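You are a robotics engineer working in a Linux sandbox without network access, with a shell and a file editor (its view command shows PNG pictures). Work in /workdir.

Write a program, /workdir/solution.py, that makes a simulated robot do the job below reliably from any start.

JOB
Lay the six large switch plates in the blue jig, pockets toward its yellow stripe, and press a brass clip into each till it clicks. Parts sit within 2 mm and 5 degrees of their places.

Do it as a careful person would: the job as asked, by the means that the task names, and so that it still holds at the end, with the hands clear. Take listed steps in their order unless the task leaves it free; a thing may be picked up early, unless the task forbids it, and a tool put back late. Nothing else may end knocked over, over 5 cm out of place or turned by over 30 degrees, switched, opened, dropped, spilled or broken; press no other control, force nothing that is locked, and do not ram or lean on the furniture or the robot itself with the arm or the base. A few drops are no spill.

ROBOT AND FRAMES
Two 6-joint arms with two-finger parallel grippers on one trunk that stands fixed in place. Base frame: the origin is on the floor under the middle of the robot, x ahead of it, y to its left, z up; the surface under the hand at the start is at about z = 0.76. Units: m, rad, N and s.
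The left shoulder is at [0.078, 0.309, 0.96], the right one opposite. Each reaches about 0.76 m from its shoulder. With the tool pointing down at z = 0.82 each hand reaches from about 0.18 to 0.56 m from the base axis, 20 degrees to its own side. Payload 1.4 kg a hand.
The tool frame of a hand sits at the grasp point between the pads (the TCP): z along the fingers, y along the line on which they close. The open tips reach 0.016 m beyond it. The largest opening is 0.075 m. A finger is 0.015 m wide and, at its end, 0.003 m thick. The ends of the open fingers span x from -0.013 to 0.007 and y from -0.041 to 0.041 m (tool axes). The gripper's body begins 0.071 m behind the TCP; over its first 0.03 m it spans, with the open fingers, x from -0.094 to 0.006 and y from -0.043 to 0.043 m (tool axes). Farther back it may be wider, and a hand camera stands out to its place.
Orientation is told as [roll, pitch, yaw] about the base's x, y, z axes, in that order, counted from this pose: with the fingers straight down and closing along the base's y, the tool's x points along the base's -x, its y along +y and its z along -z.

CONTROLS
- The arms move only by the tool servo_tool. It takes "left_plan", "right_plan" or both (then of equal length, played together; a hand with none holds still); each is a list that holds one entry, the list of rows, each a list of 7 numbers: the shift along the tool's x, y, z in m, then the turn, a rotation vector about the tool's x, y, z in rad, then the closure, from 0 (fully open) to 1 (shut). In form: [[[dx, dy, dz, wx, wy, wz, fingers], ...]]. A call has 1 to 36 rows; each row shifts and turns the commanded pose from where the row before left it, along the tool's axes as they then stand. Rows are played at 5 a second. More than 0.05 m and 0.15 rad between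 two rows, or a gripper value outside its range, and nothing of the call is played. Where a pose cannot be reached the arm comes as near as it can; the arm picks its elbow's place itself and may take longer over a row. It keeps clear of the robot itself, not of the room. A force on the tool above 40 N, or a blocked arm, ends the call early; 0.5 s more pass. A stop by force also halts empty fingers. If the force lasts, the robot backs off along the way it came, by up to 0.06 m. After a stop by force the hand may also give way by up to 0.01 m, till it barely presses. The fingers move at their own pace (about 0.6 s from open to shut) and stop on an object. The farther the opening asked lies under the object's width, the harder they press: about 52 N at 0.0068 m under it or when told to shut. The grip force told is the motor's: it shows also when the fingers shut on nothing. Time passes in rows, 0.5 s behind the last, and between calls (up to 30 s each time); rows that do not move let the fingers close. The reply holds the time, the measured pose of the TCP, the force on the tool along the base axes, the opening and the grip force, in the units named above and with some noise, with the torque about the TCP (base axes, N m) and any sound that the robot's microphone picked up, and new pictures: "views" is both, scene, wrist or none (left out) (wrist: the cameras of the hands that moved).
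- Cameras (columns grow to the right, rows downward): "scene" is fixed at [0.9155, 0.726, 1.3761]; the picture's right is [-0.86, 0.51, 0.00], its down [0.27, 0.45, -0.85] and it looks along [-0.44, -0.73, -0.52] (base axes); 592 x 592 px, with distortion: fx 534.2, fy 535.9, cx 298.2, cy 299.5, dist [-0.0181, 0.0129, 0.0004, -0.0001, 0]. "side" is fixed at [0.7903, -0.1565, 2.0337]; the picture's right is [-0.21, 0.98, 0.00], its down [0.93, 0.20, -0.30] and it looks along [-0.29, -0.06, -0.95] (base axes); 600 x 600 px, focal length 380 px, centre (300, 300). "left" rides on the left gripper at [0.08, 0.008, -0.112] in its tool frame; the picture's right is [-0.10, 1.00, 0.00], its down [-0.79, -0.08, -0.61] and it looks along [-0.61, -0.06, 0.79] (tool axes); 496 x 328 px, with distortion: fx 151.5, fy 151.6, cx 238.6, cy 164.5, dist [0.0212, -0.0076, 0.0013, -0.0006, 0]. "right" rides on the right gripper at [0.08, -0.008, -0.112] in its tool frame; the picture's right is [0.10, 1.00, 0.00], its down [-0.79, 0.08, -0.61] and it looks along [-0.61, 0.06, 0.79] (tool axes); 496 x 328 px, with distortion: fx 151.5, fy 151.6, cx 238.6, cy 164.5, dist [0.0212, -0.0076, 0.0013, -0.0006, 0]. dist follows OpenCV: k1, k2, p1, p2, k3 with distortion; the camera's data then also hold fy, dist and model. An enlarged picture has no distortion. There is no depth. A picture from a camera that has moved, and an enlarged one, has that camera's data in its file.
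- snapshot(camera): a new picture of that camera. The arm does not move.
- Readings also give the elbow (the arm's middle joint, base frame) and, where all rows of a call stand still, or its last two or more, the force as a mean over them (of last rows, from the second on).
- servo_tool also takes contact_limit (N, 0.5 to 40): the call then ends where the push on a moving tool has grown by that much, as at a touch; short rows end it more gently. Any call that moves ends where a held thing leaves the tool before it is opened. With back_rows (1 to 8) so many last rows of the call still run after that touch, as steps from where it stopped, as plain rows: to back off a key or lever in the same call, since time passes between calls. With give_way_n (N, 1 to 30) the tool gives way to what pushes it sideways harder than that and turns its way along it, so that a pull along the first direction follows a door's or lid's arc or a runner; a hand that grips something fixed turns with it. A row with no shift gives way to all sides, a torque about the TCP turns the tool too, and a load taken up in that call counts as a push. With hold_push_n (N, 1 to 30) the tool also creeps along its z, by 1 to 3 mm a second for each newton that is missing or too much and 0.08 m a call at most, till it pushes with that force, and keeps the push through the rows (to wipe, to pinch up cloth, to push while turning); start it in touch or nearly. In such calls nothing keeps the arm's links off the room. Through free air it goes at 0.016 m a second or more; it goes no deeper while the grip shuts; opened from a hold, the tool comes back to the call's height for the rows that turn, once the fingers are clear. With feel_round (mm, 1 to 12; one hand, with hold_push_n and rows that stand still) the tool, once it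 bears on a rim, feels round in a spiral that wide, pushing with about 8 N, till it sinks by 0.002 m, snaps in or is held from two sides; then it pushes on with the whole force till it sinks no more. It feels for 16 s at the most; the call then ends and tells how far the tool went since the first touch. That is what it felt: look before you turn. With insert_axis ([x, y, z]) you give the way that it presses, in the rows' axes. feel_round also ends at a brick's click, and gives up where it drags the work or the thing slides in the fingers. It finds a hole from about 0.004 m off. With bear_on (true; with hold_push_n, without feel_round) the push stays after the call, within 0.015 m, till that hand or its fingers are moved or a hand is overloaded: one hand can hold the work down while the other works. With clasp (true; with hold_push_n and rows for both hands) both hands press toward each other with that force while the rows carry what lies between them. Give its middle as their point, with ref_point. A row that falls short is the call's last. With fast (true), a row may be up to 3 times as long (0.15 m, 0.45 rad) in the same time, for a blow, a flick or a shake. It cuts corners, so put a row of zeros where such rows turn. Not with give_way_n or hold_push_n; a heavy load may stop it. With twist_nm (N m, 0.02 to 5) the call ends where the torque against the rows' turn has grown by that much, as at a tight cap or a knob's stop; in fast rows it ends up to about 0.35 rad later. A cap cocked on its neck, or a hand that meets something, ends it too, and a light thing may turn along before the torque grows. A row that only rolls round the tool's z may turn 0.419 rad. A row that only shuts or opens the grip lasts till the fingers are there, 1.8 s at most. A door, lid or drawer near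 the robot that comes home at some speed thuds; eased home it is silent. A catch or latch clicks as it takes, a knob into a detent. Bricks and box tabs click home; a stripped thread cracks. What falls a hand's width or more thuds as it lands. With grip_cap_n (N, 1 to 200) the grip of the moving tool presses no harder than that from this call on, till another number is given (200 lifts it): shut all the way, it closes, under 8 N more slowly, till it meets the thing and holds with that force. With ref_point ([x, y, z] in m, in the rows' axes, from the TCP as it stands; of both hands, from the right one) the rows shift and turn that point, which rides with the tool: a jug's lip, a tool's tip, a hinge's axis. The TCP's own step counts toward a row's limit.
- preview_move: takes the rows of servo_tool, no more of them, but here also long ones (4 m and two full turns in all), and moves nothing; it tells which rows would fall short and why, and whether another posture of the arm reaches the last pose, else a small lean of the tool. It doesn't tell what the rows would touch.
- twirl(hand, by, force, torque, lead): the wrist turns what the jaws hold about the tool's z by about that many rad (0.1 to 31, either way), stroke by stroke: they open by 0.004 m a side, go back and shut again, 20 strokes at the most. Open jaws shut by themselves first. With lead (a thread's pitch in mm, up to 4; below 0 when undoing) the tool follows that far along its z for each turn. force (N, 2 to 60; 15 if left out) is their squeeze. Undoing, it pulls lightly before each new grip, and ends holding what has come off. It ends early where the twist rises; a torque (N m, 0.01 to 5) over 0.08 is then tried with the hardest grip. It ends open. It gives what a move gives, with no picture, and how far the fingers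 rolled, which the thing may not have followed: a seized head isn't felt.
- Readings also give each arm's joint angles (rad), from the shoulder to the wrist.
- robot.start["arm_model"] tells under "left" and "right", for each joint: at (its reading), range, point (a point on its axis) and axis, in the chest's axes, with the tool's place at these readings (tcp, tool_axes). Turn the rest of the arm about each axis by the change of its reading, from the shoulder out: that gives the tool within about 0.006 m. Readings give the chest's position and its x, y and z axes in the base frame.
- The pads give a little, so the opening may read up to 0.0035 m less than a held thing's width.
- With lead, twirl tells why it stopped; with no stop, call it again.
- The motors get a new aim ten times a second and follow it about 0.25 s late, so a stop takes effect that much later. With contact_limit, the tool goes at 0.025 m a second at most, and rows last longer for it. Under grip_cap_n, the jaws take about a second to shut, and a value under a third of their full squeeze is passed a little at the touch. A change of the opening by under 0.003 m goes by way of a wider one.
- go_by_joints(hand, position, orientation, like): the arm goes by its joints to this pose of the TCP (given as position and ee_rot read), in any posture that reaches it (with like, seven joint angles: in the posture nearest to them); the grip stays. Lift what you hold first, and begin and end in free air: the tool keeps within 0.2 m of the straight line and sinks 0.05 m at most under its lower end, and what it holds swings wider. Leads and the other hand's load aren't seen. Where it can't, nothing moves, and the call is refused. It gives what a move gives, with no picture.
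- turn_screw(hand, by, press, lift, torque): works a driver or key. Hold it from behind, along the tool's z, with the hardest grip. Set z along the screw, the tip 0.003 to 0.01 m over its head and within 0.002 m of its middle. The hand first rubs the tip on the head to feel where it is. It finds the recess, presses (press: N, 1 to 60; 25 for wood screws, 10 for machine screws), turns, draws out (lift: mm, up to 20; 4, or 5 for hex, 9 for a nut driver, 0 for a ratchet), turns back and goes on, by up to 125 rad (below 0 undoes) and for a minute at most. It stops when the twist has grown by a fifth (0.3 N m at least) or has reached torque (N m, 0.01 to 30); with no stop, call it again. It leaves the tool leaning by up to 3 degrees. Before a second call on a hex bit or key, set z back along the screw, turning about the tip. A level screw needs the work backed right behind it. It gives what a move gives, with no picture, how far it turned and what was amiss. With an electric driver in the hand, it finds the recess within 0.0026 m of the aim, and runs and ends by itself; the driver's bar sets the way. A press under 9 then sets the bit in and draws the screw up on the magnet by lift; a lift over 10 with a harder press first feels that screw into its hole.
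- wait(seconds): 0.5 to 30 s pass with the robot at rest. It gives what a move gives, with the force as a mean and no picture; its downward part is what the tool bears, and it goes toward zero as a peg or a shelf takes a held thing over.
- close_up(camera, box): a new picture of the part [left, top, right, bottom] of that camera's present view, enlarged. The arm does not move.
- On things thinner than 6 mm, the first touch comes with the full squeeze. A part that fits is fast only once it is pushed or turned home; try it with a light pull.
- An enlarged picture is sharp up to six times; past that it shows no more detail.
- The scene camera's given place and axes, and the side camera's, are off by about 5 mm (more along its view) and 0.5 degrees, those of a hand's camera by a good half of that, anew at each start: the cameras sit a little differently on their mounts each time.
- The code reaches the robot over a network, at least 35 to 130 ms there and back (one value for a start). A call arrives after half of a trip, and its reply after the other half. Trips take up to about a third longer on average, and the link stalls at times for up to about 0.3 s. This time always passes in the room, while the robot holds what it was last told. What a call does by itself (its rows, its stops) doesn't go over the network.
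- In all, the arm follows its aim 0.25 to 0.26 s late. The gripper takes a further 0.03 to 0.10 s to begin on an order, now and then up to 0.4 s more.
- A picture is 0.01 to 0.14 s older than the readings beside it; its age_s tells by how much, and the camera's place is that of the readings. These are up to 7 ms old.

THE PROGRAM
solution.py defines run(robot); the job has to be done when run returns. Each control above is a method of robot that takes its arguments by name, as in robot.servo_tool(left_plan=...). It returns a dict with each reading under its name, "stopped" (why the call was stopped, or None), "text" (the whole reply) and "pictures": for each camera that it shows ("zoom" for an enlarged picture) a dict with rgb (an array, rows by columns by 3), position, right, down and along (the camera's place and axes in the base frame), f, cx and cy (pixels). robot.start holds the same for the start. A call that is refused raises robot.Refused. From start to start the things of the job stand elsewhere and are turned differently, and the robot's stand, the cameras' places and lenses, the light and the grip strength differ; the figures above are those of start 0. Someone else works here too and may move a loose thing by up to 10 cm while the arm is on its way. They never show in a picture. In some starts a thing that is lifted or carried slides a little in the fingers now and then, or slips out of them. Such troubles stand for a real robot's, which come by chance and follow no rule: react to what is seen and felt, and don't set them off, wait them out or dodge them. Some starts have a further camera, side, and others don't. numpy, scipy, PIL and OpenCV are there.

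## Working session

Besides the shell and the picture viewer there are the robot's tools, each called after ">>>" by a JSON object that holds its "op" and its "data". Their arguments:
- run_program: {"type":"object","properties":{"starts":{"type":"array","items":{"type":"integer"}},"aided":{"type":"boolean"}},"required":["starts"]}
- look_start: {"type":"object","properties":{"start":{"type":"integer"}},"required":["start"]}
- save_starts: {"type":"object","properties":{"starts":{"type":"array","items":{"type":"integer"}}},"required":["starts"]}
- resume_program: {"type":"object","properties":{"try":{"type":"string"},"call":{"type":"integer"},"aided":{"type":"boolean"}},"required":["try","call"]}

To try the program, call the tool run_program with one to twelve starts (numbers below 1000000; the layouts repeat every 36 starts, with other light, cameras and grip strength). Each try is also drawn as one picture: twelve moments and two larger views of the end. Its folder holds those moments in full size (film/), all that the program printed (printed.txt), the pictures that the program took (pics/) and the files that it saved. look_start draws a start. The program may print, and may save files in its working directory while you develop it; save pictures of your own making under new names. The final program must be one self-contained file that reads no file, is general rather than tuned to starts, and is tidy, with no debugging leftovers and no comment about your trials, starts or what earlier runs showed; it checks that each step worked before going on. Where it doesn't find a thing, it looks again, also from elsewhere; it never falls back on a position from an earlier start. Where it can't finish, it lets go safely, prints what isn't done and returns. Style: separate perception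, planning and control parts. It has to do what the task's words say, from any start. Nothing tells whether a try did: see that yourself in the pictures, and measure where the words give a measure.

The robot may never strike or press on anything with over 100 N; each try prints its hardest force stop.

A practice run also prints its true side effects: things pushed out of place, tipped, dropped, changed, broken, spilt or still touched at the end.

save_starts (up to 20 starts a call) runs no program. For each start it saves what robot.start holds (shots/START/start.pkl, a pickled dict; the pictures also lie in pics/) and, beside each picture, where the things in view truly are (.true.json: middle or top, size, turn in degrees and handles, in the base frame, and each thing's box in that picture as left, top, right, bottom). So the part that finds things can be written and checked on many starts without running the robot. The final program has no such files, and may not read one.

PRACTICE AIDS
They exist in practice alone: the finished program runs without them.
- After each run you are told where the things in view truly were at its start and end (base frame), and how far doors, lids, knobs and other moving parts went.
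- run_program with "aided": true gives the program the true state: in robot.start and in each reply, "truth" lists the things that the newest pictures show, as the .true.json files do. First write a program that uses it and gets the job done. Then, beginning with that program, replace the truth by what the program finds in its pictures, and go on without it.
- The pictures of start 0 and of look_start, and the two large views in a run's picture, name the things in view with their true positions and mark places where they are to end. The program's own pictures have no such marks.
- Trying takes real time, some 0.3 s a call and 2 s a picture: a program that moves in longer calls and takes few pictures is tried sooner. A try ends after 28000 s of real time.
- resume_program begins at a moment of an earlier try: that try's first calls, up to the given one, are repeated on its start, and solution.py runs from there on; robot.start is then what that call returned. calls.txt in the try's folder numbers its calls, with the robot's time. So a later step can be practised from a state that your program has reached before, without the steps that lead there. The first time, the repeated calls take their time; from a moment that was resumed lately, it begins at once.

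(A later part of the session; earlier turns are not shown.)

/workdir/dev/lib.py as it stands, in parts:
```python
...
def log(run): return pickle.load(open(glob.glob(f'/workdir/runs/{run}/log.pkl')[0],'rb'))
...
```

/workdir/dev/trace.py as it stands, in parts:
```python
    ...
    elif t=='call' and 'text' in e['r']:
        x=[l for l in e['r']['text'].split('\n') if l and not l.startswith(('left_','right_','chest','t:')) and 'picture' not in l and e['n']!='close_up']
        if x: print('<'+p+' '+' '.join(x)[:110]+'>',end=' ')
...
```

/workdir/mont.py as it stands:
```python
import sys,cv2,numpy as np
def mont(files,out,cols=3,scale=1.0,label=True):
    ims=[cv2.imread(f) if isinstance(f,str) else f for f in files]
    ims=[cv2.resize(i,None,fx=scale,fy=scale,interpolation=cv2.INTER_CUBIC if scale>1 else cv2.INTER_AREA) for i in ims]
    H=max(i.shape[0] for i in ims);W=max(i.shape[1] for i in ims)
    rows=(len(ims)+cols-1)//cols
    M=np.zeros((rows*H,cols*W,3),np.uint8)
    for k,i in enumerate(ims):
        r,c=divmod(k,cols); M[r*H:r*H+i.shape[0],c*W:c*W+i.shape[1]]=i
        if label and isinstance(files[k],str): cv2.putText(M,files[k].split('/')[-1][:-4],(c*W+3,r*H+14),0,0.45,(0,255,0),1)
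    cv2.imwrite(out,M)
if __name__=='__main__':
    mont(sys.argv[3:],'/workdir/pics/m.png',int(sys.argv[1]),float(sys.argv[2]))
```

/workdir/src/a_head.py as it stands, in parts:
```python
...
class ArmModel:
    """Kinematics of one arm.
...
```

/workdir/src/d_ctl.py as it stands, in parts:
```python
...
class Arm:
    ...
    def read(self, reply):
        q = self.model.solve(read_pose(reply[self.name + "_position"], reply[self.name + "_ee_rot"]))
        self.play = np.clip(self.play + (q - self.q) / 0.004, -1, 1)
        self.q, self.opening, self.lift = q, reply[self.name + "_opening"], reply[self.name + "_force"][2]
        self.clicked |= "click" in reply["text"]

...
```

>>> {"op": "run_program", "data": {"starts": [25,14]}}

```text
start 25: the program ran to its end; ended at 3014 s after 1426 calls; force stops 0; side effects: none; picture: runs/013_start25/film.png
truly, at the start (base frame, m): large switch plate middle [0.455, -0.238, 0.765], turned -139.0 degrees; large switch plate middle [0.43, -0.322, 0.765], turned 26.0 degrees; large switch plate middle [0.466, -0.519, 0.765], turned 147.0 degrees; large switch plate middle [0.55, -0.233, 0.765], turned 18.0 degrees; large switch plate middle [0.512, -0.39, 0.765], turned 17.0 degrees; large switch plate middle [0.626, -0.467, 0.765], turned 6.0 degrees; brass contact clip middle [0.503, -0.107, 0.766], turned 67.0 degrees; brass contact clip middle [0.389, 0.202, 0.766], turned -75.0 degrees; brass contact clip middle [0.456, 0.075, 0.766], turned -169.0 degrees; brass contact clip middle [0.585, -0.161, 0.766], turned 147.0 degrees; brass contact clip middle [0.539, -0.145, 0.766], turned 152.0 degrees; brass contact clip middle [0.521, 0.258, 0.766], turned -83.0 degrees; contact clip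 middle [0.51, -0.008, 0.765], turned 129.0 degrees; contact clip middle [0.513, 0.02, 0.765], turned -134.0 degrees; contact clip middle [0.516, 0.004, 0.765], turned 108.0 degrees; contact clip middle [0.522, 0.036, 0.765], turned -161.0 degrees
truly, at the end (base frame, m): large switch plate middle [0.395, -0.071, 0.773], turned 0.0 degrees; large switch plate middle [0.395, -0.155, 0.773], turned 0.0 degrees; large switch plate middle [0.395, -0.113, 0.773], turned 0.0 degrees; large switch plate middle [0.377, 0.06, 0.777], turned 21.0 degrees; large switch plate middle [0.395, -0.029, 0.773], turned 0.0 degrees; large switch plate middle [0.395, 0.013, 0.773], turned 0.0 degrees; brass contact clip middle [0.405, -0.114, 0.779], turned 0.0 degrees; brass contact clip middle [0.404, 0.013, 0.779], turned 0.0 degrees; brass contact clip middle [0.404, -0.029, 0.78], turned -180.0 degrees; brass contact clip middle [0.584, -0.162, 0.766], turned 149.0 degrees; brass contact clip middle [0.406, -0.112, 0.792], turned 180.0 degrees; brass contact clip middle [0.403, 0.009, 0.791], turned -1.0 degrees; press lever middle [0.566, -0.771, 1.047], turned to -0.0 degrees (shut 0.0, open 95.0); microfibre cloth middle [0.307, -0.838, 0.763]
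truly, parts that move: press lever turns from 0 (shut) to 95 (open) degrees: -0 at the start, -0 to -0 on the way, -0 at the end; press ram slides from 0 (shut) to 62 (open) mm: -0 at the start, -0 to -0 on the way, -0 at the end; probe arm turns from -48 (shut) to 0 (open) degrees: -48 at the start, -48 to -48 on the way, -48 at the end
Setback: the plate does not go into its seat.
Setback: the fingers do not get down beside the plate.
Setback: the plate is not under the hand.
Setback: the fingers do not get down beside the plate.
Setback: the fingers do not get down beside the plate.
Setback: the clip does not go into its seat.
Setback: the clip did not click.
Setback: the clip did not click.
Setback: the clip is not under the hand.
Setback: the clip did not click.
Setback: the fingers do not get down beside the clip.
Setback: the clip did not click.
Setback: a clip is no longer where it was.
Setback: a clip is no longer where it was.
Setback: a clip is no longer where it was.
Setback: the fingers do not get down beside the clip.
{'plate': [0, 1, 2, 3, 4], 'clip': []}
t 3014 calls 1426 cpu 1072

start 14: the program ran to its end; ended at 2255 s after 1325 calls; force stops 1, the hardest at 40 N; side effects: none; picture: runs/013_start14/film.png
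truly, at the start (base frame, m): large switch plate middle [0.506, -0.2, 0.765], turned 73.0 degrees; large switch plate middle [0.441, -0.377, 0.765], turned 11.0 degrees; large switch plate middle [0.556, -0.44, 0.765], turned -144.0 degrees; large switch plate middle [0.511, -0.514, 0.765], turned 127.0 degrees; large switch plate middle [0.504, -0.286, 0.765], turned 166.0 degrees; large switch plate middle [0.616, -0.53, 0.765], turned -117.0 degrees; brass contact clip middle [0.504, 0.107, 0.766], turned -36.0 degrees; brass contact clip middle [0.351, 0.275, 0.766], turned 140.0 degrees; brass contact clip middle [0.53, 0.149, 0.766], turned -72.0 degrees; brass contact clip middle [0.482, -0.124, 0.766], turned -34.0 degrees; brass contact clip middle [0.454, -0.047, 0.766], turned 99.0 degrees; brass contact clip middle [0.575, 0.277, 0.766], turned 144.0 degrees; contact clip middle [0.51, -0.058, 0.765], turned 129.0 degrees; contact clip middle [0.527, -0.06, 0.765], turned 106.0 degrees; contact clip middle [0.516, -0.046, 0.765], turned 108.0 degrees; contact clip middle [0.513, -0.03, 0.765], turned -134.0 degrees
truly, at the end (base frame, m): large switch plate middle [0.395, 0.005, 0.773], turned 0.0 degrees; large switch plate middle [0.395, -0.205, 0.773], turned 0.0 degrees; large switch plate middle [0.395, -0.121, 0.773], turned 0.0 degrees; large switch plate middle [0.395, -0.163, 0.773], turned 0.0 degrees; large switch plate middle [0.395, -0.037, 0.773], turned 0.0 degrees; large switch plate middle [0.395, -0.079, 0.773], turned 0.0 degrees; brass contact clip middle [0.405, -0.037, 0.779], turned 0.0 degrees; brass contact clip middle [0.405, 0.005, 0.779], turned 179.0 degrees; brass contact clip middle [0.405, -0.038, 0.791], turned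 180.0 degrees; brass contact clip middle [0.404, -0.205, 0.779], turned 0.0 degrees; brass contact clip middle [0.405, -0.079, 0.78], turned 180.0 degrees; brass contact clip middle [0.406, 0.005, 0.791], turned -4.0 degrees
truly, parts that move: pliers handle turns from 0 (shut) to 17 (open) degrees: 0 at the start, 0 to 0 on the way, 0 at the end; press lever turns from 0 (shut) to 95 (open) degrees: -0 at the start, -0 to -0 on the way, -0 at the end
Setback: the right arm stopped: stopped in row 13 (right hand): the held thing left the tool; the commanded pose is now the measured one.
Setback: the fingers do not get down beside the plate.
Setback: the fingers do not get down beside the plate.
Setback: the fingers do not get down beside the plate.
Setback: the right arm stopped: stopped in row 2 (right hand): the force on the tool passed its limit at 40 N (the readings are from after the stop); the commanded pose is now the measured one.
Setback: the fingers do not get down beside the plate.
Setback: the clip did not click.
Setback: the clip did not click.
Setback: the fingers do not get down beside the clip.
Setback: the clip did not click.
Setback: the clip did not click.
Setback: the clip did not click.
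Setback: the fingers do not get down beside the clip.
Setback: the clip does not go into its seat.
{'plate': [0, 1, 2, 3, 4, 5], 'clip': []}
t 2255 calls 1325 cpu 397
```

```bash
cd /workdir; python3 dev/trace.py 013_start14 | cut -c1-520 | head -50
```

```text
<1 right joints allow a turn about the tool's z of: [2.094, -2.094]> <2 left joints allow a turn about the tool's z of: [2.443, -1.745]> <4 left joints allow a turn about the tool's z of: [2.618, -1.571]> <6 left joints allow a turn about the tool's z of: [1.571, -2.443]> <8 left joints allow a turn about the tool's z of: [2.094, -2.094]> <10 left joints allow a turn about the tool's z of: [2.967, -1.222]> <12 left joints allow a turn about the tool's z of: [2.967, -1.222]> <14 left joints allow a turn about the to
<28 left joints allow a turn about the tool's z of: [2.793, -1.222]> <29 left joints allow a turn about the tool's z of: [2.793, -1.222]> <30 left joints allow a turn about the tool's z of: [2.269, -2.094]> <31 left joints allow a turn about the tool's z of: [2.094, -2.094]> <32 right joints allow a turn about the tool's z of: [1.745, -2.443]> <34 right joints allow a turn about the tool's z of: [1.571, -2.618]> <36 right joints allow a turn about the tool's z of: [2.618, -1.571]> <38 right joints allow a turn abou
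<58 right joints allow a turn about the tool's z of: [1.745, -2.443]> 58 cal [[25.5, 1.4, 2.0, 1.5, 2.8, 2.4, 0.8, 1.2, 1.4, 2.3, 5.5, 2.6, 1.0], [6.3, 1.0, 2.8, 1.7, 1.1, 0.9, 1.0, 2.5, 2.2, 3.5, 1.0, 1.3]]
<59 right joints allow a turn about the tool's z of: [2.094, -2.094]> <61 right joints allow a turn about the tool's z of: [2.094, -2.094]> <63 right joints allow a turn about the tool's z of: [2.094, -2.094]> <65 right joints allow a turn about the tool's z of: [2.094, -2.094]> <67 right joints allow a turn about the tool's z of: [2.094, -2.094]> <69 right joints allow a turn about the tool's z of: [2.094, -2.094]> <71 right joints allow a turn about the tool's z of: [2.094, -2.094]> <73 right joints allow a turn 
122 t293 plate r q0 t0 a0 g5.0 [0.427 -0.383 0.759]>0 <123 right joints allow a turn about the tool's z of: [2.443, -1.745]> <124 right joints allow a turn about the tool's z of: [2.443, -1.745]> hov 0.78[0.6 -0.3 -0.1] <126 right joints allow a turn about the tool's z of: [2.443, -1.745]> <127 right joints allow a turn about the tool's z of: [2.443, -1.745]> <128 right joints allow a turn about the tool's z of: [2.443, -1.745]> <129 right joints allow a turn about the tool's z of: [2.443, -1.745]> <130 right joint
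144 t323 plate r q0 t0 a0 g5.0 [0.495 -0.207 0.758]>5 <145 right joints allow a turn about the tool's z of: [3.142, -1.047]> <146 right joints allow a turn about the tool's z of: [3.142, -1.047]> hov 0.80[0.8 -0.7 -0.2] <148 right joints allow a turn about the tool's z of: [3.142, -1.047]> <149 right joints allow a turn about the tool's z of: [3.142, -1.047]> <150 right joints allow a turn about the tool's z of: [3.142, -1.047]> grip[0.3 0.8 -0.5] o-1.1 <151 right joints allow a turn about the tool's z of: [1.222, 
164 t353 plate r q1 t0 a0 g5.0 [0.491 -0.293 0.758]>4 <165 right joints allow a turn about the tool's z of: [0.175, -4.014]> <166 right joints allow a turn about the tool's z of: [0.175, -4.014]> hov 0.92[-0.9 -2.1 -0.4] <168 right joints allow a turn about the tool's z of: [0.175, -3.84]> <169 right joints allow a turn about the tool's z of: [0.175, -3.84]> grip[1.1 0.4 1.2] o-1.1 <170 right joints allow a turn about the tool's z of: [1.047, -3.142] stopped in row 13 (right hand): the held thin> 
  170 SETBACK the right arm stopped: stopped in row 13 (right hand): the held thing left the tool; the commanded pose is now the measured one <171 right joints allow a turn about the tool's z of: [1.047, -3.142]> <172 right joints allow a turn about the tool's z of: [1.047, -3.142]> <173 right joints allow a turn about the tool's z of: [1.047, -3.142]> <174 right joints allow a turn about the tool's z of: [1.745, -2.443]> <176 right joints allow a turn about the tool's z of: [2.094, -2.094]> 
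177 t381 plate r q1 t0 a0 g5.0 [0.474 -0.256 0.758]>4 <178 right joints allow a turn about the tool's z of: [0.698, -3.491]> <179 right joints allow a turn about the tool's z of: [0.698, -3.491]> hov 0.84[-0.6 -1.0 -0.6] <181 right joints allow a turn about the tool's z of: [0.698, -3.491]> <182 right joints allow a turn about the tool's z of: [0.698, -3.491]> <183 right joints allow a turn about the tool's z of: [0.698, -3.491]> <184 right joints allow a turn about the tool's z of: [0.524, -3.491]> <185 right join
211 t432 plate r q1 t0 a0 g5.0 [0.498 -0.523 0.759]>1 <212 right joints allow a turn about the tool's z of: [0.0, -1.396]> <213 right joints allow a turn about the tool's z of: [0.0, -1.571]> hov 0.96[1.9 -0.7 -0.5] <215 right joints allow a turn about the tool's z of: [0.0, -1.745]> <216 right joints allow a turn about the tool's z of: [0.0, -1.745]> <217 right joints allow a turn about the tool's z of: [0.0, -1.92]> <218 right joints allow a turn about the tool's z of: [0.0, -1.571]> <219 right joints allow a tur
  224 SETBACK the fingers do not get down beside the plate <225 right joints allow a turn about the tool's z of: [0.0, -4.189]> <226 right joints allow a turn about the tool's z of: [0.0, -4.189]> <227 right joints allow a turn about the tool's z of: [0.0, -4.189]> <228 right joints allow a turn about the tool's z of: [0.0, -1.745]> <229 right joints allow a turn about the tool's z of: [2.094, -2.094]> 
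230 t461 plate r q3 t0 a0 g5.0 [0.496 -0.522 0.758]>1 <231 right joints allow a turn about the tool's z of: [0.524, -0.873]> <232 right joints allow a turn about the tool's z of: [3.142, -1.047]> hov 0.84[-0.5 1.3 -0.3] <234 right joints allow a turn about the tool's z of: [3.142, -0.873]> <235 right joints allow a turn about the tool's z of: [3.142, -1.047]> <236 right joints allow a turn about the tool's z of: [3.142, -0.873]> <237 right joints allow a turn about the tool's z of: [3.142, -1.047]> <238 right joint
  243 SETBACK the fingers do not get down beside the plate <244 right joints allow a turn about the tool's z of: [3.142, -1.047]> <245 right joints allow a turn about the tool's z of: [3.142, -1.047]> <246 right joints allow a turn about the tool's z of: [3.142, -1.047]> <247 right joints allow a turn about the tool's z of: [1.396, -1.047]> <248 right joints allow a turn about the tool's z of: [2.094, -2.094]> 
249 t484 plate r q1 t6 a0 g5.0 [0.540 -0.448 0.758]>2 <250 right joints allow a turn about the tool's z of: [1.396, -2.793]> <251 right joints allow a turn about the tool's z of: [1.396, -2.793]> hov 0.98[-1.8 1.2 -0.7] <253 right joints allow a turn about the tool's z of: [1.396, -2.793]> <254 right joints allow a turn about the tool's z of: [1.396, -2.793]> <255 right joints allow a turn about the tool's z of: [1.396, -2.793]> <256 right joints allow a turn about the tool's z of: [1.396, -2.793]> <257 right joint
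  262 SETBACK the fingers do not get down beside the plate <263 right joints allow a turn about the tool's z of: [1.396, -2.793]> <264 right joints allow a turn about the tool's z of: [1.396, -2.793]> <265 right joints allow a turn about the tool's z of: [1.396, -2.793]> <266 right joints allow a turn about the tool's z of: [1.396, -2.793]> <267 right joints allow a turn about the tool's z of: [2.094, -2.094]> 
268 t507 plate r q3 t0 a0 g5.0 [0.497 -0.522 0.759]>1 <269 right joints allow a turn about the tool's z of: [0.698, -1.047]> <270 right joints allow a turn about the tool's z of: [3.142, -1.047]> hov 0.80[0.4 1.0 -0.5] <272 right joints allow a turn about the tool's z of: [3.142, -1.047]> <273 right joints allow a turn about the tool's z of: [3.142, -1.047]> <274 right joints allow a turn about the tool's z of: [3.142, -1.047]> <275 right joints allow a turn about the tool's z of: [3.142, -1.047]> <276 right joints
  277 SETBACK the right arm stopped: stopped in row 2 (right hand): the force on the tool passed its limit at 40 N (the readings are from after the stop); the commanded pose is now the measured one <278 right joints allow a turn about the tool's z of: [3.142, -1.047] stops so far: 1, the hardest at 40 N> <279 right joints allow a turn about the tool's z of: [3.142, -1.047] stops so far: 1, the hardest at 40 N> <280 right joints allow a turn about the tool's z of: [3.142, -1.047] stops so far: 1, the hardest at 40 N
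283 t526 plate r q1 t6 a0 g5.0 [0.541 -0.448 0.758]>2 <284 right joints allow a turn about the tool's z of: [1.396, -2.793] stops so far: 1, the hardest at 40 N> <285 right joints allow a turn about the tool's z of: [1.396, -2.793] stops so far: 1, the hardest at 40 N> hov 0.92[-1.5 0.8 -1.1] <287 right joints allow a turn about the tool's z of: [1.396, -2.793] stops so far: 1, the hardest at 40 N> <288 right joints allow a turn about the tool's z of: [1.396, -2.793] stops so far: 1, the hardest at 40 N> <289 right
310 t568 plate r q1 t0 a4 g5.0 [0.497 -0.523 0.759]>1 <311 right joints allow a turn about the tool's z of: [0.0, -1.396] stops so far: 1, the hardest at 40 N> <312 right joints allow a turn about the tool's z of: [0.0, -1.745] stops so far: 1, the hardest at 40 N> hov 0.93[1.3 -0.4 -0.2] <314 right joints allow a turn about the tool's z of: [0.0, -4.014] stops so far: 1, the hardest at 40 N> <315 right joints allow a turn about the tool's z of: [0.0, -4.014] stops so far: 1, the hardest at 40 N> grip[-0.1 -2.1 -0.
331 t607 plate r q1 t24 a0 g5.0 [0.599 -0.538 0.758]>[0.54 -0.42] <332 right joints allow a turn about the tool's z of: [1.92, -2.094] stops so far: 1, the hardest at 40 N> <333 right joints allow a turn about the tool's z of: [1.92, -2.094] stops so far: 1, the hardest at 40 N> hov 0.72[-0.9 1.8 -0.6] <335 right joints allow a turn about the tool's z of: [1.92, -2.094] stops so far: 1, the hardest at 40 N> <336 right joints allow a turn about the tool's z of: [1.92, -2.094] stops so far: 1, the hardest at 40 N> <3
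  343 SETBACK the fingers do not get down beside the plate <344 right joints allow a turn about the tool's z of: [1.92, -2.094] stops so far: 1, the hardest at 40 N> <345 right joints allow a turn about the tool's z of: [1.92, -2.094] stops so far: 1, the hardest at 40 N> <346 right joints allow a turn about the tool's z of: [1.92, -2.094] stops so far: 1, the hardest at 40 N> <347 right joints allow a turn about the tool's z of: [1.92, -2.094] stops so far: 1, the hardest at 40 N> <348 right joints allow a turn ab
349 t628 plate r q1 t27 a0 g5.0 [0.599 -0.537 0.757]>[0.50 -0.32] <350 right joints allow a turn about the tool's z of: [1.92, -2.094] stops so far: 1, the hardest at 40 N> <351 right joints allow a turn about the tool's z of: [1.92, -2.094] stops so far: 1, the hardest at 40 N> hov 0.72[0.5 -0.1 -0.5] <353 right joints allow a turn about the tool's z of: [1.92, -2.094] stops so far: 1, the hardest at 40 N> <354 right joints allow a turn about the tool's z of: [1.92, -2.094] stops so far: 1, the hardest at 40 N> <3
367 t654 plate r q0 t0 a0 g5.0 [0.501 -0.322 0.759]>3 <368 right joints allow a turn about the tool's z of: [0.524, -3.665] stops so far: 1, the hardest at 40 N> <369 right joints allow a turn about the tool's z of: [0.524, -3.665] stops so far: 1, the hardest at 40 N> hov 0.89[-0.9 1.2 -0.4] <371 right joints allow a turn about the tool's z of: [0.349, -3.665] stops so far: 1, the hardest at 40 N> <372 right joints allow a turn about the tool's z of: [0.524, -3.665] stops so far: 1, the hardest at 40 N> <373 right
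389 t688 clip r q2 t0 a0 g5.0 [0.471 -0.130 0.759]>0 <390 right joints allow a turn about the tool's z of: [1.047, -3.142] stops so far: 1, the hardest at 40 N> <391 right joints allow a turn about the tool's z of: [1.047, -3.142] stops so far: 1, the hardest at 40 N> hov 0.78[0.8 -0.4 -0.0] <393 right joints allow a turn about the tool's z of: [1.047, -3.142] stops so far: 1, the hardest at 40 N> <394 right joints allow a turn about the tool's z of: [1.047, -3.142] stops so far: 1, the hardest at 40 N> <395 right 
  415 SETBACK the clip did not click <416 right joints allow a turn about the tool's z of: [1.745, -2.443] stops so far: 1, the hardest at 40 N> <417 right joints allow a turn about the tool's z of: [1.745, -2.443] stops so far: 1, the hardest at 40 N> <418 right joints allow a turn about the tool's z of: [1.745, -2.443] stops so far: 1, the hardest at 40 N> <419 right joints allow a turn about the tool's z of: [1.745, -2.443] stops so far: 1, the hardest at 40 N> <420 right joints allow a turn about the tool's z o
423 t745 clip l q2 t0 a0 g5.0 [0.493 0.105 0.759]>4 <424 left joints allow a turn about the tool's z of: [1.745, -2.269] stops so far: 1, the hardest at 40 N> <425 left joints allow a turn about the tool's z of: [1.92, -2.269] stops so far: 1, the hardest at 40 N> hov 0.74[-1.4 0.2 -0.0] <427 left joints allow a turn about the tool's z of: [1.92, -2.269] stops so far: 1, the hardest at 40 N> <428 left joints allow a turn about the tool's z of: [1.92, -2.269] stops so far: 1, the hardest at 40 N> <429 left joints al
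  453 SETBACK the clip did not click <454 left joints allow a turn about the tool's z of: [2.793, -1.222] stops so far: 1, the hardest at 40 N> <455 left joints allow a turn about the tool's z of: [2.793, -1.222] stops so far: 1, the hardest at 40 N> <456 left joints allow a turn about the tool's z of: [2.793, -1.396] stops so far: 1, the hardest at 40 N> <457 left joints allow a turn about the tool's z of: [2.793, -1.222] stops so far: 1, the hardest at 40 N> <458 left joints allow a turn about the tool's z of: [2
535 t941 clip l q2 t0 a0 g5.0 [0.521 0.146 0.759]>4 <536 left joints allow a turn about the tool's z of: [1.047, -0.698] stops so far: 1, the hardest at 40 N> <537 left joints allow a turn about the tool's z of: [1.047, -2.967] stops so far: 1, the hardest at 40 N> hov 0.77[-0.3 -0.4 -0.0] <539 left joints allow a turn about the tool's z of: [1.047, -2.967] stops so far: 1, the hardest at 40 N> <540 left joints allow a turn about the tool's z of: [1.047, -2.967] stops so far: 1, the hardest at 40 N> <541 left joint
  548 SETBACK the fingers do not get down beside the clip <549 left joints allow a turn about the tool's z of: [1.047, -2.967] stops so far: 1, the hardest at 40 N> <550 left joints allow a turn about the tool's z of: [1.047, -2.967] stops so far: 1, the hardest at 40 N> <551 left joints allow a turn about the tool's z of: [1.047, -2.967] stops so far: 1, the hardest at 40 N> <552 left joints allow a turn about the tool's z of: [1.047, -2.967] stops so far: 1, the hardest at 40 N> <553 left joints allow a turn abou
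626 t1091 clip l q2 t0 a0 g5.0 [0.344 0.273 0.759]>5 <627 left joints allow a turn about the tool's z of: [1.396, -2.793] stops so far: 1, the hardest at 40 N> <628 left joints allow a turn about the tool's z of: [1.396, -2.793] stops so far: 1, the hardest at 40 N> hov 0.72[-1.0 0.9 -0.0] <630 left joints allow a turn about the tool's z of: [1.396, -2.793] stops so far: 1, the hardest at 40 N> <631 left joints allow a turn about the tool's z of: [1.396, -2.793] stops so far: 1, the hardest at 40 N> <632 left joint
  660 SETBACK the clip did not click <661 left joints allow a turn about the tool's z of: [2.793, -1.396] stops so far: 1, the hardest at 40 N> <662 left joints allow a turn about the tool's z of: [2.793, -1.396] stops so far: 1, the hardest at 40 N> <663 left joints allow a turn about the tool's z of: [2.793, -1.396] stops so far: 1, the hardest at 40 N> <664 left joints allow a turn about the tool's z of: [2.793, -1.396] stops so far: 1, the hardest at 40 N> <665 left joints allow a turn about the tool's z of: [1
737 t1268 clip r q3 t0 a0 g5.0 [0.446 -0.050 0.760]>3 <738 right joints allow a turn about the tool's z of: [1.571, -2.443] stops so far: 1, the hardest at 40 N> <739 right joints allow a turn about the tool's z of: [1.571, -2.443] stops so far: 1, the hardest at 40 N> hov 0.71[-1.1 2.9 -0.0] <741 right joints allow a turn about the tool's z of: [1.571, -2.443] stops so far: 1, the hardest at 40 N> <742 right joints allow a turn about the tool's z of: [1.571, -2.443] stops so far: 1, the hardest at 40 N> <743 right
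  768 SETBACK the clip did not click <769 right joints allow a turn about the tool's z of: [2.967, -1.047] stops so far: 1, the hardest at 40 N> <770 right joints allow a turn about the tool's z of: [2.967, -1.047] stops so far: 1, the hardest at 40 N> <771 right joints allow a turn about the tool's z of: [2.967, -1.047] stops so far: 1, the hardest at 40 N> <772 right joints allow a turn about the tool's z of: [2.967, -1.047] stops so far: 1, the hardest at 40 N> <773 right joints allow a turn about the tool's z o
847 t1454 clip l q3 t0 a0 g5.0 [0.521 0.146 0.759]>4 <848 left joints allow a turn about the tool's z of: [0.349, -1.396] stops so far: 1, the hardest at 40 N> <849 left joints allow a turn about the tool's z of: [2.618, -1.396] stops so far: 1, the hardest at 40 N> hov 0.82[-1.5 0.1 -0.0] <851 left joints allow a turn about the tool's z of: [2.618, -1.396] stops so far: 1, the hardest at 40 N> <852 left joints allow a turn about the tool's z of: [2.618, -1.396] stops so far: 1, the hardest at 40 N> <853 left joint
  881 SETBACK the clip did not click <882 left joints allow a turn about the tool's z of: [1.222, -2.793] stops so far: 1, the hardest at 40 N> <883 left joints allow a turn about the tool's z of: [1.222, -2.793] stops so far: 1, the hardest at 40 N> <884 left joints allow a turn about the tool's z of: [1.222, -2.793] stops so far: 1, the hardest at 40 N> <885 left joints allow a turn about the tool's z of: [1.222, -2.793] stops so far: 1, the hardest at 40 N> <886 left joints allow a turn about the tool's z of: [1
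962 t1654 clip l q2 t6 a0 g5.0 [0.565 0.274 0.759]>5 <963 left joints allow a turn about the tool's z of: [1.396, -1.047] stops so far: 1, the hardest at 40 N> <964 left joints allow a turn about the tool's z of: [1.396, -2.618] stops so far: 1, the hardest at 40 N> hov 0.71[-1.0 -0.6 -0.0] <966 left joints allow a turn about the tool's z of: [1.396, -2.618] stops so far: 1, the hardest at 40 N> <967 left joints allow a turn about the tool's z of: [1.396, -2.618] stops so far: 1, the hardest at 40 N> <968 left join
  973 SETBACK the fingers do not get down beside the clip <974 left joints allow a turn about the tool's z of: [1.396, -2.618] stops so far: 1, the hardest at 40 N> <975 left joints allow a turn about the tool's z of: [1.396, -2.618] stops so far: 1, the hardest at 40 N> <976 left joints allow a turn about the tool's z of: [1.396, -2.618] stops so far: 1, the hardest at 40 N> <977 left joints allow a turn about the tool's z of: [1.396, -2.618] stops so far: 1, the hardest at 40 N> <978 left joints allow a turn abou
1051 t1799 clip l q3 t3 a0 g5.0 [0.564 0.274 0.758]>5 <1052 left joints allow a turn about the tool's z of: [0.0, -1.047] stops so far: 1, the hardest at 40 N> <1053 left joints allow a turn about the tool's z of: [0.175, -1.047] stops so far: 1, the hardest at 40 N> hov 0.88[-2.8 -0.3 -0.0] <1055 left joints allow a turn about the tool's z of: [0.175, -1.047] stops so far: 1, the hardest at 40 N> <1056 left joints allow a turn about the tool's z of: [0.175, -1.047] stops so far: 1, the hardest at 40 N> <1057 left 
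  1110 SETBACK the clip does not go into its seat <1111 left joints allow a turn about the tool's z of: [1.222, -2.967] stops so far: 1, the hardest at 40 N> <1112 left joints allow a turn about the tool's z of: [1.222, -2.967] stops so far: 1, the hardest at 40 N> <1113 left joints allow a turn about the tool's z of: [1.222, -2.967] stops so far: 1, the hardest at 40 N> <1114 left joints allow a turn about the tool's z of: [1.745, -2.443] stops so far: 1, the hardest at 40 N> <1116 left joints allow a turn about t
```

```bash
cd /workdir && sed -i "s/not l.startswith(('left_','right_','chest','t:'))/not l.startswith(('left_','right_','chest','t:','left joints','right joints','stops so far'))/" dev/trace.py && python3 dev/trace.py 013_start14 | cut -c1-460 | head -60
```

```text
27 touch tip [-3.8 65.4 2.1] model [-4.1 64.3 1.3] F 3.7 1.00
57 touch tip [-1.8 -64.6 2.0] model [-1.3 -64.5 0.6] F 7.3 0.99
58 cal [[25.5, 1.4, 2.0, 1.5, 2.8, 2.4, 0.8, 1.2, 1.4, 2.3, 5.5, 2.6, 1.0], [6.3, 1.0, 2.8, 1.7, 1.1, 0.9, 1.0, 2.5, 2.2, 3.5, 1.0, 1.3]]

122 t293 plate r q0 t0 a0 g5.0 [0.427 -0.383 0.759]>0 hov 0.78[0.6 -0.3 -0.1] grip[-1.2 0.4 -0.7] o-0.6 h0.76[-1.5 0.2 -0.0][-1 7 1] h0.71 IN[-0.2 -0.2 0.6] insp0.83[0.2 -0.3 -1.1][5 -5 -3] 
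144 t323 plate r q0 t0 a0 g5.0 [0.495 -0.207 0.758]>5 hov 0.80[0.8 -0.7 -0.2] grip[0.3 0.8 -0.5] o-1.1 h0.79[-1.4 0.0 0.1][-0 -1 3] j1.00[-0.4 0.2 -2.1] h0.79 IN[-0.3 -0.5 1.7] insp0.89[0.0 -0.5 -0.1][1 3 0] 
164 t353 plate r q1 t0 a0 g5.0 [0.491 -0.293 0.758]>4 hov 0.92[-0.9 -2.1 -0.4] grip[1.1 0.4 1.2] o-1.1 <170 stopped in row 13 (right hand): the held thing left the tool; the commanded pose is now the measured one> 
  170 SETBACK the right arm stopped: stopped in row 13 (right hand): the held thing left the tool; the commanded pose is now the measured one 
177 t381 plate r q1 t0 a0 g5.0 [0.474 -0.256 0.758]>4 hov 0.84[-0.6 -1.0 -0.6] grip[1.1 1.2 0.3] o-0.6 h0.98 h0.95 IN[-2.1 -3.7 3.8] h1.00 h0.76 j0.89[-0.0 -1.6 -0.6] IN[-0.4 0.6 1.0] insp0.84[-0.3 0.1 -0.1][7 -1 -10] 
211 t432 plate r q1 t0 a0 g5.0 [0.498 -0.523 0.759]>1 hov 0.96[1.9 -0.7 -0.5] 
  224 SETBACK the fingers do not get down beside the plate 
230 t461 plate r q3 t0 a0 g5.0 [0.496 -0.522 0.758]>1 hov 0.84[-0.5 1.3 -0.3] 
  243 SETBACK the fingers do not get down beside the plate 
249 t484 plate r q1 t6 a0 g5.0 [0.540 -0.448 0.758]>2 hov 0.98[-1.8 1.2 -0.7] 
  262 SETBACK the fingers do not get down beside the plate 
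268 t507 plate r q3 t0 a0 g5.0 [0.497 -0.522 0.759]>1 hov 0.80[0.4 1.0 -0.5] <277 stopped in row 2 (right hand): the force on the tool passed its limit at 40 N (the readings are from after the> 
  277 SETBACK the right arm stopped: stopped in row 2 (right hand): the force on the tool passed its limit at 40 N (the readings are from after the stop); the commanded pose is now the measured one 
283 t526 plate r q1 t6 a0 g5.0 [0.541 -0.448 0.758]>2 hov 0.92[-1.5 0.8 -1.1] grip[-0.2 -0.5 -1.1] o-0.6 h0.88 h0.78 IN[-0.0 -0.3 1.2] insp0.89[-0.4 0.3 -0.3][16 -2 -6] 
310 t568 plate r q1 t0 a4 g5.0 [0.497 -0.523 0.759]>1 hov 0.93[1.3 -0.4 -0.2] grip[-0.1 -2.1 -0.2] o-0.9 h0.95 j0.77[1.0 -1.1 0.1] h0.86 j0.82[0.3 -1.8 -0.0] IN[-0.1 0.5 0.7] insp0.88[-0.4 0.3 -0.4][3 -1 -3] 
331 t607 plate r q1 t24 a0 g5.0 [0.599 -0.538 0.758]>[0.54 -0.42] hov 0.72[-0.9 1.8 -0.6] 
  343 SETBACK the fingers do not get down beside the plate 
349 t628 plate r q1 t27 a0 g5.0 [0.599 -0.537 0.757]>[0.50 -0.32] hov 0.72[0.5 -0.1 -0.5] grip[-0.7 -0.2 -0.0] o-1.2 h0.70[-0.3 0.0 -0.5][-25 0 -1] 
367 t654 plate r q0 t0 a0 g5.0 [0.501 -0.322 0.759]>3 hov 0.89[-0.9 1.2 -0.4] grip[1.5 -0.7 0.7] o-0.8 h0.86 j0.87[-0.4 -0.6 -1.6] h0.82 j0.79[-0.9 -1.0 -0.4] IN[-0.8 0.1 0.5] insp0.91[-0.3 -0.1 -0.6][-2 1 2] 
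389 t688 clip r q2 t0 a0 g5.0 [0.471 -0.130 0.759]>0 hov 0.78[0.8 -0.4 -0.0] grip[-0.3 -1.2 -0.5] o-0.8 h0.79 h0.71 j0.76[-0.5 -1.4 -1.2] IN[1.5 0.8 2.2] p8:3N <404 heard: snap> p12:5N p16:7N p20:9N p24:11N p28:13N p32:16N p36:18N p40:20N p44:21N p48:24N p52:26N p56:28N 
  415 SETBACK the clip did not click 
423 t745 clip l q2 t0 a0 g5.0 [0.493 0.105 0.759]>4 hov 0.74[-1.4 0.2 -0.0] grip[-1.0 -0.2 0.4] o-0.9 h0.71 h0.68 j0.83[-1.5 0.0 -0.6] IN[1.0 -1.1 1.5] <440 heard: snap> p8:2N p12:4N p16:7N p20:9N p24:9N p28:8N p32:11N p36:13N p40:13N p44:16N p48:16N p52:17N p56:18N 
  453 SETBACK the clip did not click 
535 t941 clip l q2 t0 a0 g5.0 [0.521 0.146 0.759]>4 hov 0.77[-0.3 -0.4 -0.0] 
  548 SETBACK the fingers do not get down beside the clip 
626 t1091 clip l q2 t0 a0 g5.0 [0.344 0.273 0.759]>5 hov 0.72[-1.0 0.9 -0.0] grip[-1.7 -0.7 0.6] o-1.2 h0.88 h0.93 j0.74[-1.4 0.3 -1.1] IN[-0.0 -0.8 1.2] p8:5N p12:7N p16:8N p20:9N p24:10N p28:11N p32:14N p36:15N p40:15N p44:17N p48:17N p52:18N p56:20N 
  660 SETBACK the clip did not click 
737 t1268 clip r q3 t0 a0 g5.0 [0.446 -0.050 0.760]>3 hov 0.71[-1.1 2.9 -0.0] grip[1.8 1.3 1.9] o-0.8 h0.88 h0.71 j0.73[-0.3 -1.7 -0.4] IN[0.5 0.6 3.4] p8:1N p12:2N p16:5N p20:7N p24:9N p28:10N p32:12N p36:13N p40:16N p44:18N p48:19N p52:19N p56:22N 
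  768 SETBACK the clip did not click 
847 t1454 clip l q3 t0 a0 g5.0 [0.521 0.146 0.759]>4 hov 0.82[-1.5 0.1 -0.0] grip[-0.1 0.5 1.0] o-1.1 h0.83 h0.83 j0.69[0.8 1.7 -1.0] IN[-0.8 -1.0 13.0] p8:6N p12:6N p16:6N p20:9N p24:10N p28:11N p32:11N p36:12N p40:15N p44:15N p48:16N p52:18N p56:18N 
  881 SETBACK the clip did not click 
962 t1654 clip l q2 t6 a0 g5.0 [0.565 0.274 0.759]>5 hov 0.71[-1.0 -0.6 -0.0] 
  973 SETBACK the fingers do not get down beside the clip 
1051 t1799 clip l q3 t3 a0 g5.0 [0.564 0.274 0.758]>5 hov 0.88[-2.8 -0.3 -0.0] grip[0.5 0.3 1.6] o-1.0 h0.78 j0.74[-0.0 -0.2 0.2] <1071 heard: snap> h0.89 IN[-2.5 -0.1 13.2] h0.72 h0.78 IN[-0.4 -5.0 13.3] h0.89 h0.72 j0.80[2.5 1.5 -0.9] IN[-4.0 -7.2 12.9] h0.83 h0.78 j0.78[2.1 1.5 -0.8] IN[-3.6 -4.4 12.7] h0.83 j0.74[0.5 0.5 -0.2] h0.89 j0.92[-1.8 -2.6 -0.7] IN[3.0 1.1 13.0] 
  1110 SETBACK the clip does not go into its seat 
```

```bash
cd /workdir && python3 dev/trace.py 013_start25 | cut -c1-420 | head -48; cat > /tmp/s4.py <<'E'
exec(open('dev/lib.py').read())
L=log(sys.argv[1]); m=ArmModel(-1,np.eye(4))
for a,b in zip(sys.argv[2::2],sys.argv[3::2]):
  for e in L:
    if int(a)<=e['call']<=int(b):
        if e['tag']=='settle': print('   miss',(e['miss']*1e3).round(1),'chg',(e['change']*1e3).round(0),'mv',(e['moved']*1e3).round(0))
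        if e['tag']=='call' and e['n']=='servo_tool':
            n='right' if 'right_plan' in e['kw'] else 'left'; r=e['r']; print(e['call'],len(e['kw'][n+'_plan'][0]),r[n+'_joint angles'],r[n+'_force'])
  print()
E
python3 /tmp/s4.py 013_start14 214 224 270 277
```

```text
27 touch tip [-1.9 62.9 2.5] model [-2.0 62.0 1.1] F 5.7 1.00
57 touch tip [-2.6 -65.4 1.8] model [-2.8 -65.0 0.7] F 5.3 1.00
58 cal [[2.7, 1.5, 2.3, 5.8, 0.8, 2.2, 1.8, 1.5, 2.3, 2.3, 7.7, 0.8, 1.8], [1.7, 0.6, 1.4, 0.5, 2.3, 1.3, 1.1, 2.2, 1.6, 3.1, 1.1, 2.2]]

122 t280 plate r q0 t0 a0 g5.0 [0.427 -0.324 0.758]>0 hov 0.89[0.3 -0.9 -0.1] grip[-1.4 0.4 -0.7] o-1.0 h1.00 j1.00[-1.0 0.1 -1.8] h0.91 IN[-0.4 -0.3 0.8] insp0.91[0.1 -0.3 -1.0][3 -2 4] 
143 t308 plate r q1 t0 a0 g5.0 [0.453 -0.239 0.758]>2 hov 0.92[-1.3 0.3 -0.5] grip[1.3 -1.0 0.1] o-1.0 h0.95 h0.98 IN[-0.0 -0.1 3.3] insp0.86[0.2 0.1 -0.3][-2 -2 -13] 
164 t341 plate r q1 t0 a0 g5.0 [0.547 -0.235 0.757]>5 hov 0.95[2.0 -0.8 0.0] grip[1.1 0.7 1.0] o-0.3 h1.00 h1.00 IN[-0.8 -3.6 3.2] h1.00 h1.00 IN[-1.8 -4.9 3.3] h1.00 h1.00 IN[7.0 -6.0 3.0] h0.95 h1.00 IN[8.0 -5.4 2.9] h1.00 h1.00 IN[-2.1 -5.7 3.2] 
  214 SETBACK the plate does not go into its seat 
289 t617 plate r q0 t0 a0 g5.0 [0.507 -0.393 0.758]>3 hov 0.74[0.9 -0.4 -0.9] grip[-0.1 0.1 -0.0] o-0.9 h1.00 h1.00 IN[-0.7 -1.1 4.1] insp0.93[0.6 -1.6 0.5][-143 -8 -17] 
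312 t651 plate r q1 t0 a0 g5.0 [0.461 -0.521 0.758]>1 hov 0.86[-1.9 -1.2 -0.1] grip[0.6 -1.0 -0.8] o-0.9 h0.98 j0.82[0.1 -1.8 -0.6] h0.84 j0.80[0.2 -1.7 0.4] IN[-0.3 0.8 0.7] insp0.87[-0.0 0.3 -0.5][-8 -2 -11] 
337 t692 plate r q0 t24 a0 g5.0 [0.619 -0.469 0.757]>[0.56 -0.34] hov 0.61[-3.0 -1.2 -0.2] 
  349 SETBACK the fingers do not get down beside the plate 
355 t715 plate r q0 t24 a0 g5.0 [0.618 -0.469 0.757]>[0.52 -0.26] hov 0.57[-0.3 -1.2 -0.1] 
  358 SETBACK the plate is not under the hand 
363 t726 plate r q0 t24 a0 g5.0 [0.618 -0.469 0.757]>[0.54 -0.30] hov 0.76[1.9 -1.0 -1.3] 
  374 SETBACK the fingers do not get down beside the plate 
380 t747 plate r q0 t24 a0 g5.0 [0.618 -0.469 0.757]>[0.54 -0.30] hov 0.78[1.5 -1.6 -1.1] 
  390 SETBACK the fingers do not get down beside the plate 
396 t769 plate r q0 t27 a0 g5.0 [0.619 -0.469 0.757]>[0.54 -0.30] hov 0.76[1.1 -0.3 -1.4] grip[1.7 -0.9 0.3] o-0.7 h0.91 
415 t797 plate r q0 t0 a0 g5.0 [0.539 -0.300 0.757]>4 hov 0.88[-0.2 0.3 -0.3] grip[2.4 -0.2 3.0] o-0.7 h0.94 j0.65[-1.2 -0.8 -1.1] h1.00 j0.68[-1.2 -0.2 -0.0] IN[0.0 -0.1 2.2] insp0.91[0.2 0.2 -1.3][1 -4 -0] 
446 t872 clip r q0 t0 a0 g5.0 [0.502 -0.109 0.758]>1 hov 0.84[-0.3 -0.8 -0.0] grip[1.7 0.5 5.1] o-1.3 h0.49[1.0 -0.0 0.0][0 4 0] h0.54 j0.80[-0.7 0.1 -0.4] IN[-4.4 -5.8 1.5] h0.75 h0.57 IN[-5.3 -7.3 1.9] h0.69 h0.49 j0.75[-0.6 0.1 -0.3] IN[-3.8 5.9 1.9] h0.41 j0.73[-1.0 0.2 -0.9] h0.50 j0.73[-0.2 0.2 -0.4] IN[-3.4 6.4 1.8] h0.47 j0.75[-1.2 0.1 -1.3] h0.50 j0.78[-0.9 -0.5 -1.3] IN[1.4 -4.5 1.6] 
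  488 SETBACK the clip does not go into its seat 
566 t1119 clip l q2 t0 a0 g5.0 [0.390 0.202 0.759]>4 hov 0.81[0.8 -0.4 0.0] grip[-0.4 0.3 -0.4] o-1.1 h0.79 h0.43 j0.63[-0.6 0.1 -0.9] IN[0.2 -1.2 0.9] p8:3N p12:5N p16:6N p20:8N p24:10N p28:11N p32:12N p36:14N p40:16N p44:16N p48:19N p52:19N p56:20N 
  595 SETBACK the clip did not click 
674 t1346 clip l q0 t0 a0 g5.0 [0.455 0.075 0.759]>3 hov 0.78[-0.2 -0.2 -0.0] grip[-0.4 0.9 -1.4] o-1.0 h0.79 h0.63 j0.76[-1.2 0.5 -0.6] IN[-0.5 1.1 1.8] <689 heard: snap> <690 heard: pop> p8:4N <691 heard: snap> p12:6N <692 heard: pop> p16:7N p20:8N p24:10N <695 heard: snap> p28:11N <696 heard: pop> p32:12N p36:14N <698 heard: snap> p40:15N p44:16N p48:16N p52:18N p56:19N 
  702 SETBACK the clip did not click <704 heard: pop> 
784 t1590 clip l q0 t0 a0 g5.0 [0.520 0.257 0.759]>4 hov 0.56[-1.3 -1.7 -0.0] 
  787 SETBACK the clip is not under the hand 
865 t1791 clip l q2 t0 a0 g5.0 [0.520 0.257 0.759]>4 hov 0.73[2.8 -2.1 -0.0] grip[1.0 0.3 1.9] o-1.2 h0.30 <879 heard: snap> h0.75[-1.7 0.0 -0.0][0 -4 0] IN[0.1 1.3 12.3] p8:6N p12:8N p16:9N p20:10N p24:10N p28:13N p32:14N p36:16N p40:16N p44:17N p48:18N p52:20N p56:22N 
  898 SETBACK the clip did not click 
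974 t2016 clip r q2 t3 a0 g5.0 [0.537 -0.147 0.758]>1 hov 0.91[1.3 -0.7 -0.0] 
  987 SETBACK the fingers do not get down beside the clip 
1065 t2209 clip r q3 t3 a0 g5.0 [0.537 -0.147 0.758]>1 hov 0.82[-1.3 0.7 -0.0] grip[-1.6 -0.0 0.2] o-1.4 h0.72[0.0 1.5 -0.1][-4 -0 -1] h0.83 j0.84[1.5 -2.6 -0.6] IN[2.4 -3.1 13.2] h0.91 j0.91[0.9 -1.9 -0.5] h0.89 j0.84[0.7 -1.7 -0.5] IN[0.5 -3.0 13.0] h0.79 j0.89[0.8 -1.9 -0.3] h0.85[0.0 1.4 -0.1][19 -1 -2] j0.84[2.6 -3.4 -0.2] IN[1.7 -0.5 13.0] p8:6N p12:8N p16:9N p20:12N p24:13N p28:14N p32:16N p36:17N p40:19N p44:
  1111 SETBACK the clip did not click 
  1188 SETBACK a clip is no longer where it was 
  1262 SETBACK a clip is no longer where it was 
  1336 SETBACK a clip is no longer where it was 
1406 t2981 clip r q2 t15 a0 g5.0 [0.582 -0.163 0.758]>0 hov 0.70[3.4 -1.2 -0.0] 
  1419 SETBACK the fingers do not get down beside the clip 
215 2 [-0.571, 0.927, 0.0, 1.204, 0.951, 1.506, 1.958] [1.9, -1.5, 1.0]
   miss [ 3.4  0.9  1.7 -3.4 -8.9  6.8] chg [  0.   0.   0. -11.  13.   7.] mv [-4.  0.  2. -7. 13.  9.]
216 2 [-0.565, 0.918, 0.0, 1.216, 0.942, 1.518, 1.963] [5.9, -4.0, -0.6]
   miss [  1.8  -0.2   1.7 -11.8   1.9   0.7] chg [  6.  -5.   0.  -3. -11.  -5.] mv [  5.  -8.  13.  -9. -13.  -5.]
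217 2 [-0.567, 0.918, 0.0, 1.218, 0.939, 1.517, 1.963] [2.3, -1.3, -0.6]
   miss [ 3.3  0.3  3.  -2.8 -2.4  3.4] chg [ 4.  0. -8.  0.  0.  0.] mv [-1.  1.  0. -3.  3. -0.]
218 2 [-0.565, 0.918, 0.0, 1.218, 0.941, 1.517, 1.963] [1.8, -1.6, -0.6]
   miss [ 2.8  0.4  3.3 -3.4 -0.1  3.9] chg [  4.   0. -14.   9.   0.   0.] mv [ 1. -2.  3.  1. -1. -0.]
219 4 [-0.567, 0.944, 0.0, 1.225, 0.904, 1.518, 1.962] [-1.2, 1.0, 1.7]
220 2 [-0.567, 0.942, 0.0, 1.253, 0.883, 1.517, 1.969] [1.2, -2.4, 1.4]
   miss [ 1.5  1.4 -2.8  1.   5.1  3.3] chg [  4.   0.  12. -17.   0.  -4.] mv [  1.   0.  25. -19.  -0.  -7.]
221 2 [-0.565, 0.942, 0.0, 1.253, 0.883, 1.517, 1.967] [-0.7, 0.3, -0.8]
   miss [ 4.5 -0.5  3.2 -2.   0.3 10. ] chg [  4.   0. -13.   3.   0.   2.] mv [-0. -0.  1.  1.  2.  3.]
222 2 [-0.565, 0.942, 0.0, 1.251, 0.883, 1.517, 1.965] [-0.7, 0.6, -0.4]
   miss [ 4.7 -0.9  3.2 -3.2  0.1  7.4] chg [  4.   0. -13.   0.   0.   2.] mv [ 0. -0. -1.  0.  1.  2.]
223 2 [-0.565, 0.942, 0.0, 1.251, 0.883, 1.517, 1.965] [-0.8, -0.1, -0.3]
   miss [ 4.4 -0.8  2.9 -3.   1.3  6. ] chg [  3.   0. -12.   0.   0.   0.] mv [ 0.  1. -1.  0. -0. -0.]
224 2 [-0.564, 0.942, 0.0, 1.251, 0.883, 1.52, 1.967] [-1.3, 2.3, -0.9]
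   miss [ 4.2 -0.7  2.9 -2.8  1.5  6.1] chg [  5.   0. -13.   3.  -4.  -2.] mv [ 1. -1.  3. -2. -4. -3.]

270 3 [-0.41, 1.112, 0.0, 0.833, 1.136, 1.518, -1.014] [1.0, -1.2, 0.4]
272 2 [-0.407, 1.112, 0.0, 0.869, 1.11, 1.522, -1.016] [-3.9, 1.2, -0.6]
   miss [ 5.2  2.2 -0.4 -2.5 -5.1 10.4] chg [  8.   0.   0. -14.   0.   2.] mv [  3.   1.  32. -25.  -1.   2.]
273 2 [-0.407, 1.11, 0.0, 0.852, 1.117, 1.52, -1.014] [-1.5, 0.3, -0.9]
   miss [  7.5  -0.1   7.6  -4.9 -12.4   5.9] chg [  6.   0. -33.  13.   0.   0.] mv [  1.  -3. -15.   6.   1.   1.]
274 2 [-0.407, 1.11, 0.0, 0.85, 1.119, 1.52, -1.014] [-3.7, 1.3, -0.6]
   miss [ 4.2  0.9  3.7 -1.3 -1.8  4.7] chg [  5.   0. -16.   6.   0.   0.] mv [ 1.  1. -1.  2. -2. -1.]
275 2 [-0.405, 1.11, 0.0, 0.85, 1.117, 1.52, -1.014] [0.9, -1.0, -0.9]
   miss [ 4.1  0.8  3.6 -0.3 -2.3  4.5] chg [  5.   0. -16.   5.   0.   0.] mv [ 1. -2.  4. -4.  1. -1.]
276 4 [-0.408, 1.126, 0.0, 0.859, 1.075, 1.52, -1.016] [-0.3, 0.3, 1.2]
277 2 [-0.407, 1.126, 0.0, 0.895, 1.056, 1.52, -1.018] [0.8, -0.1, 0.5]
```

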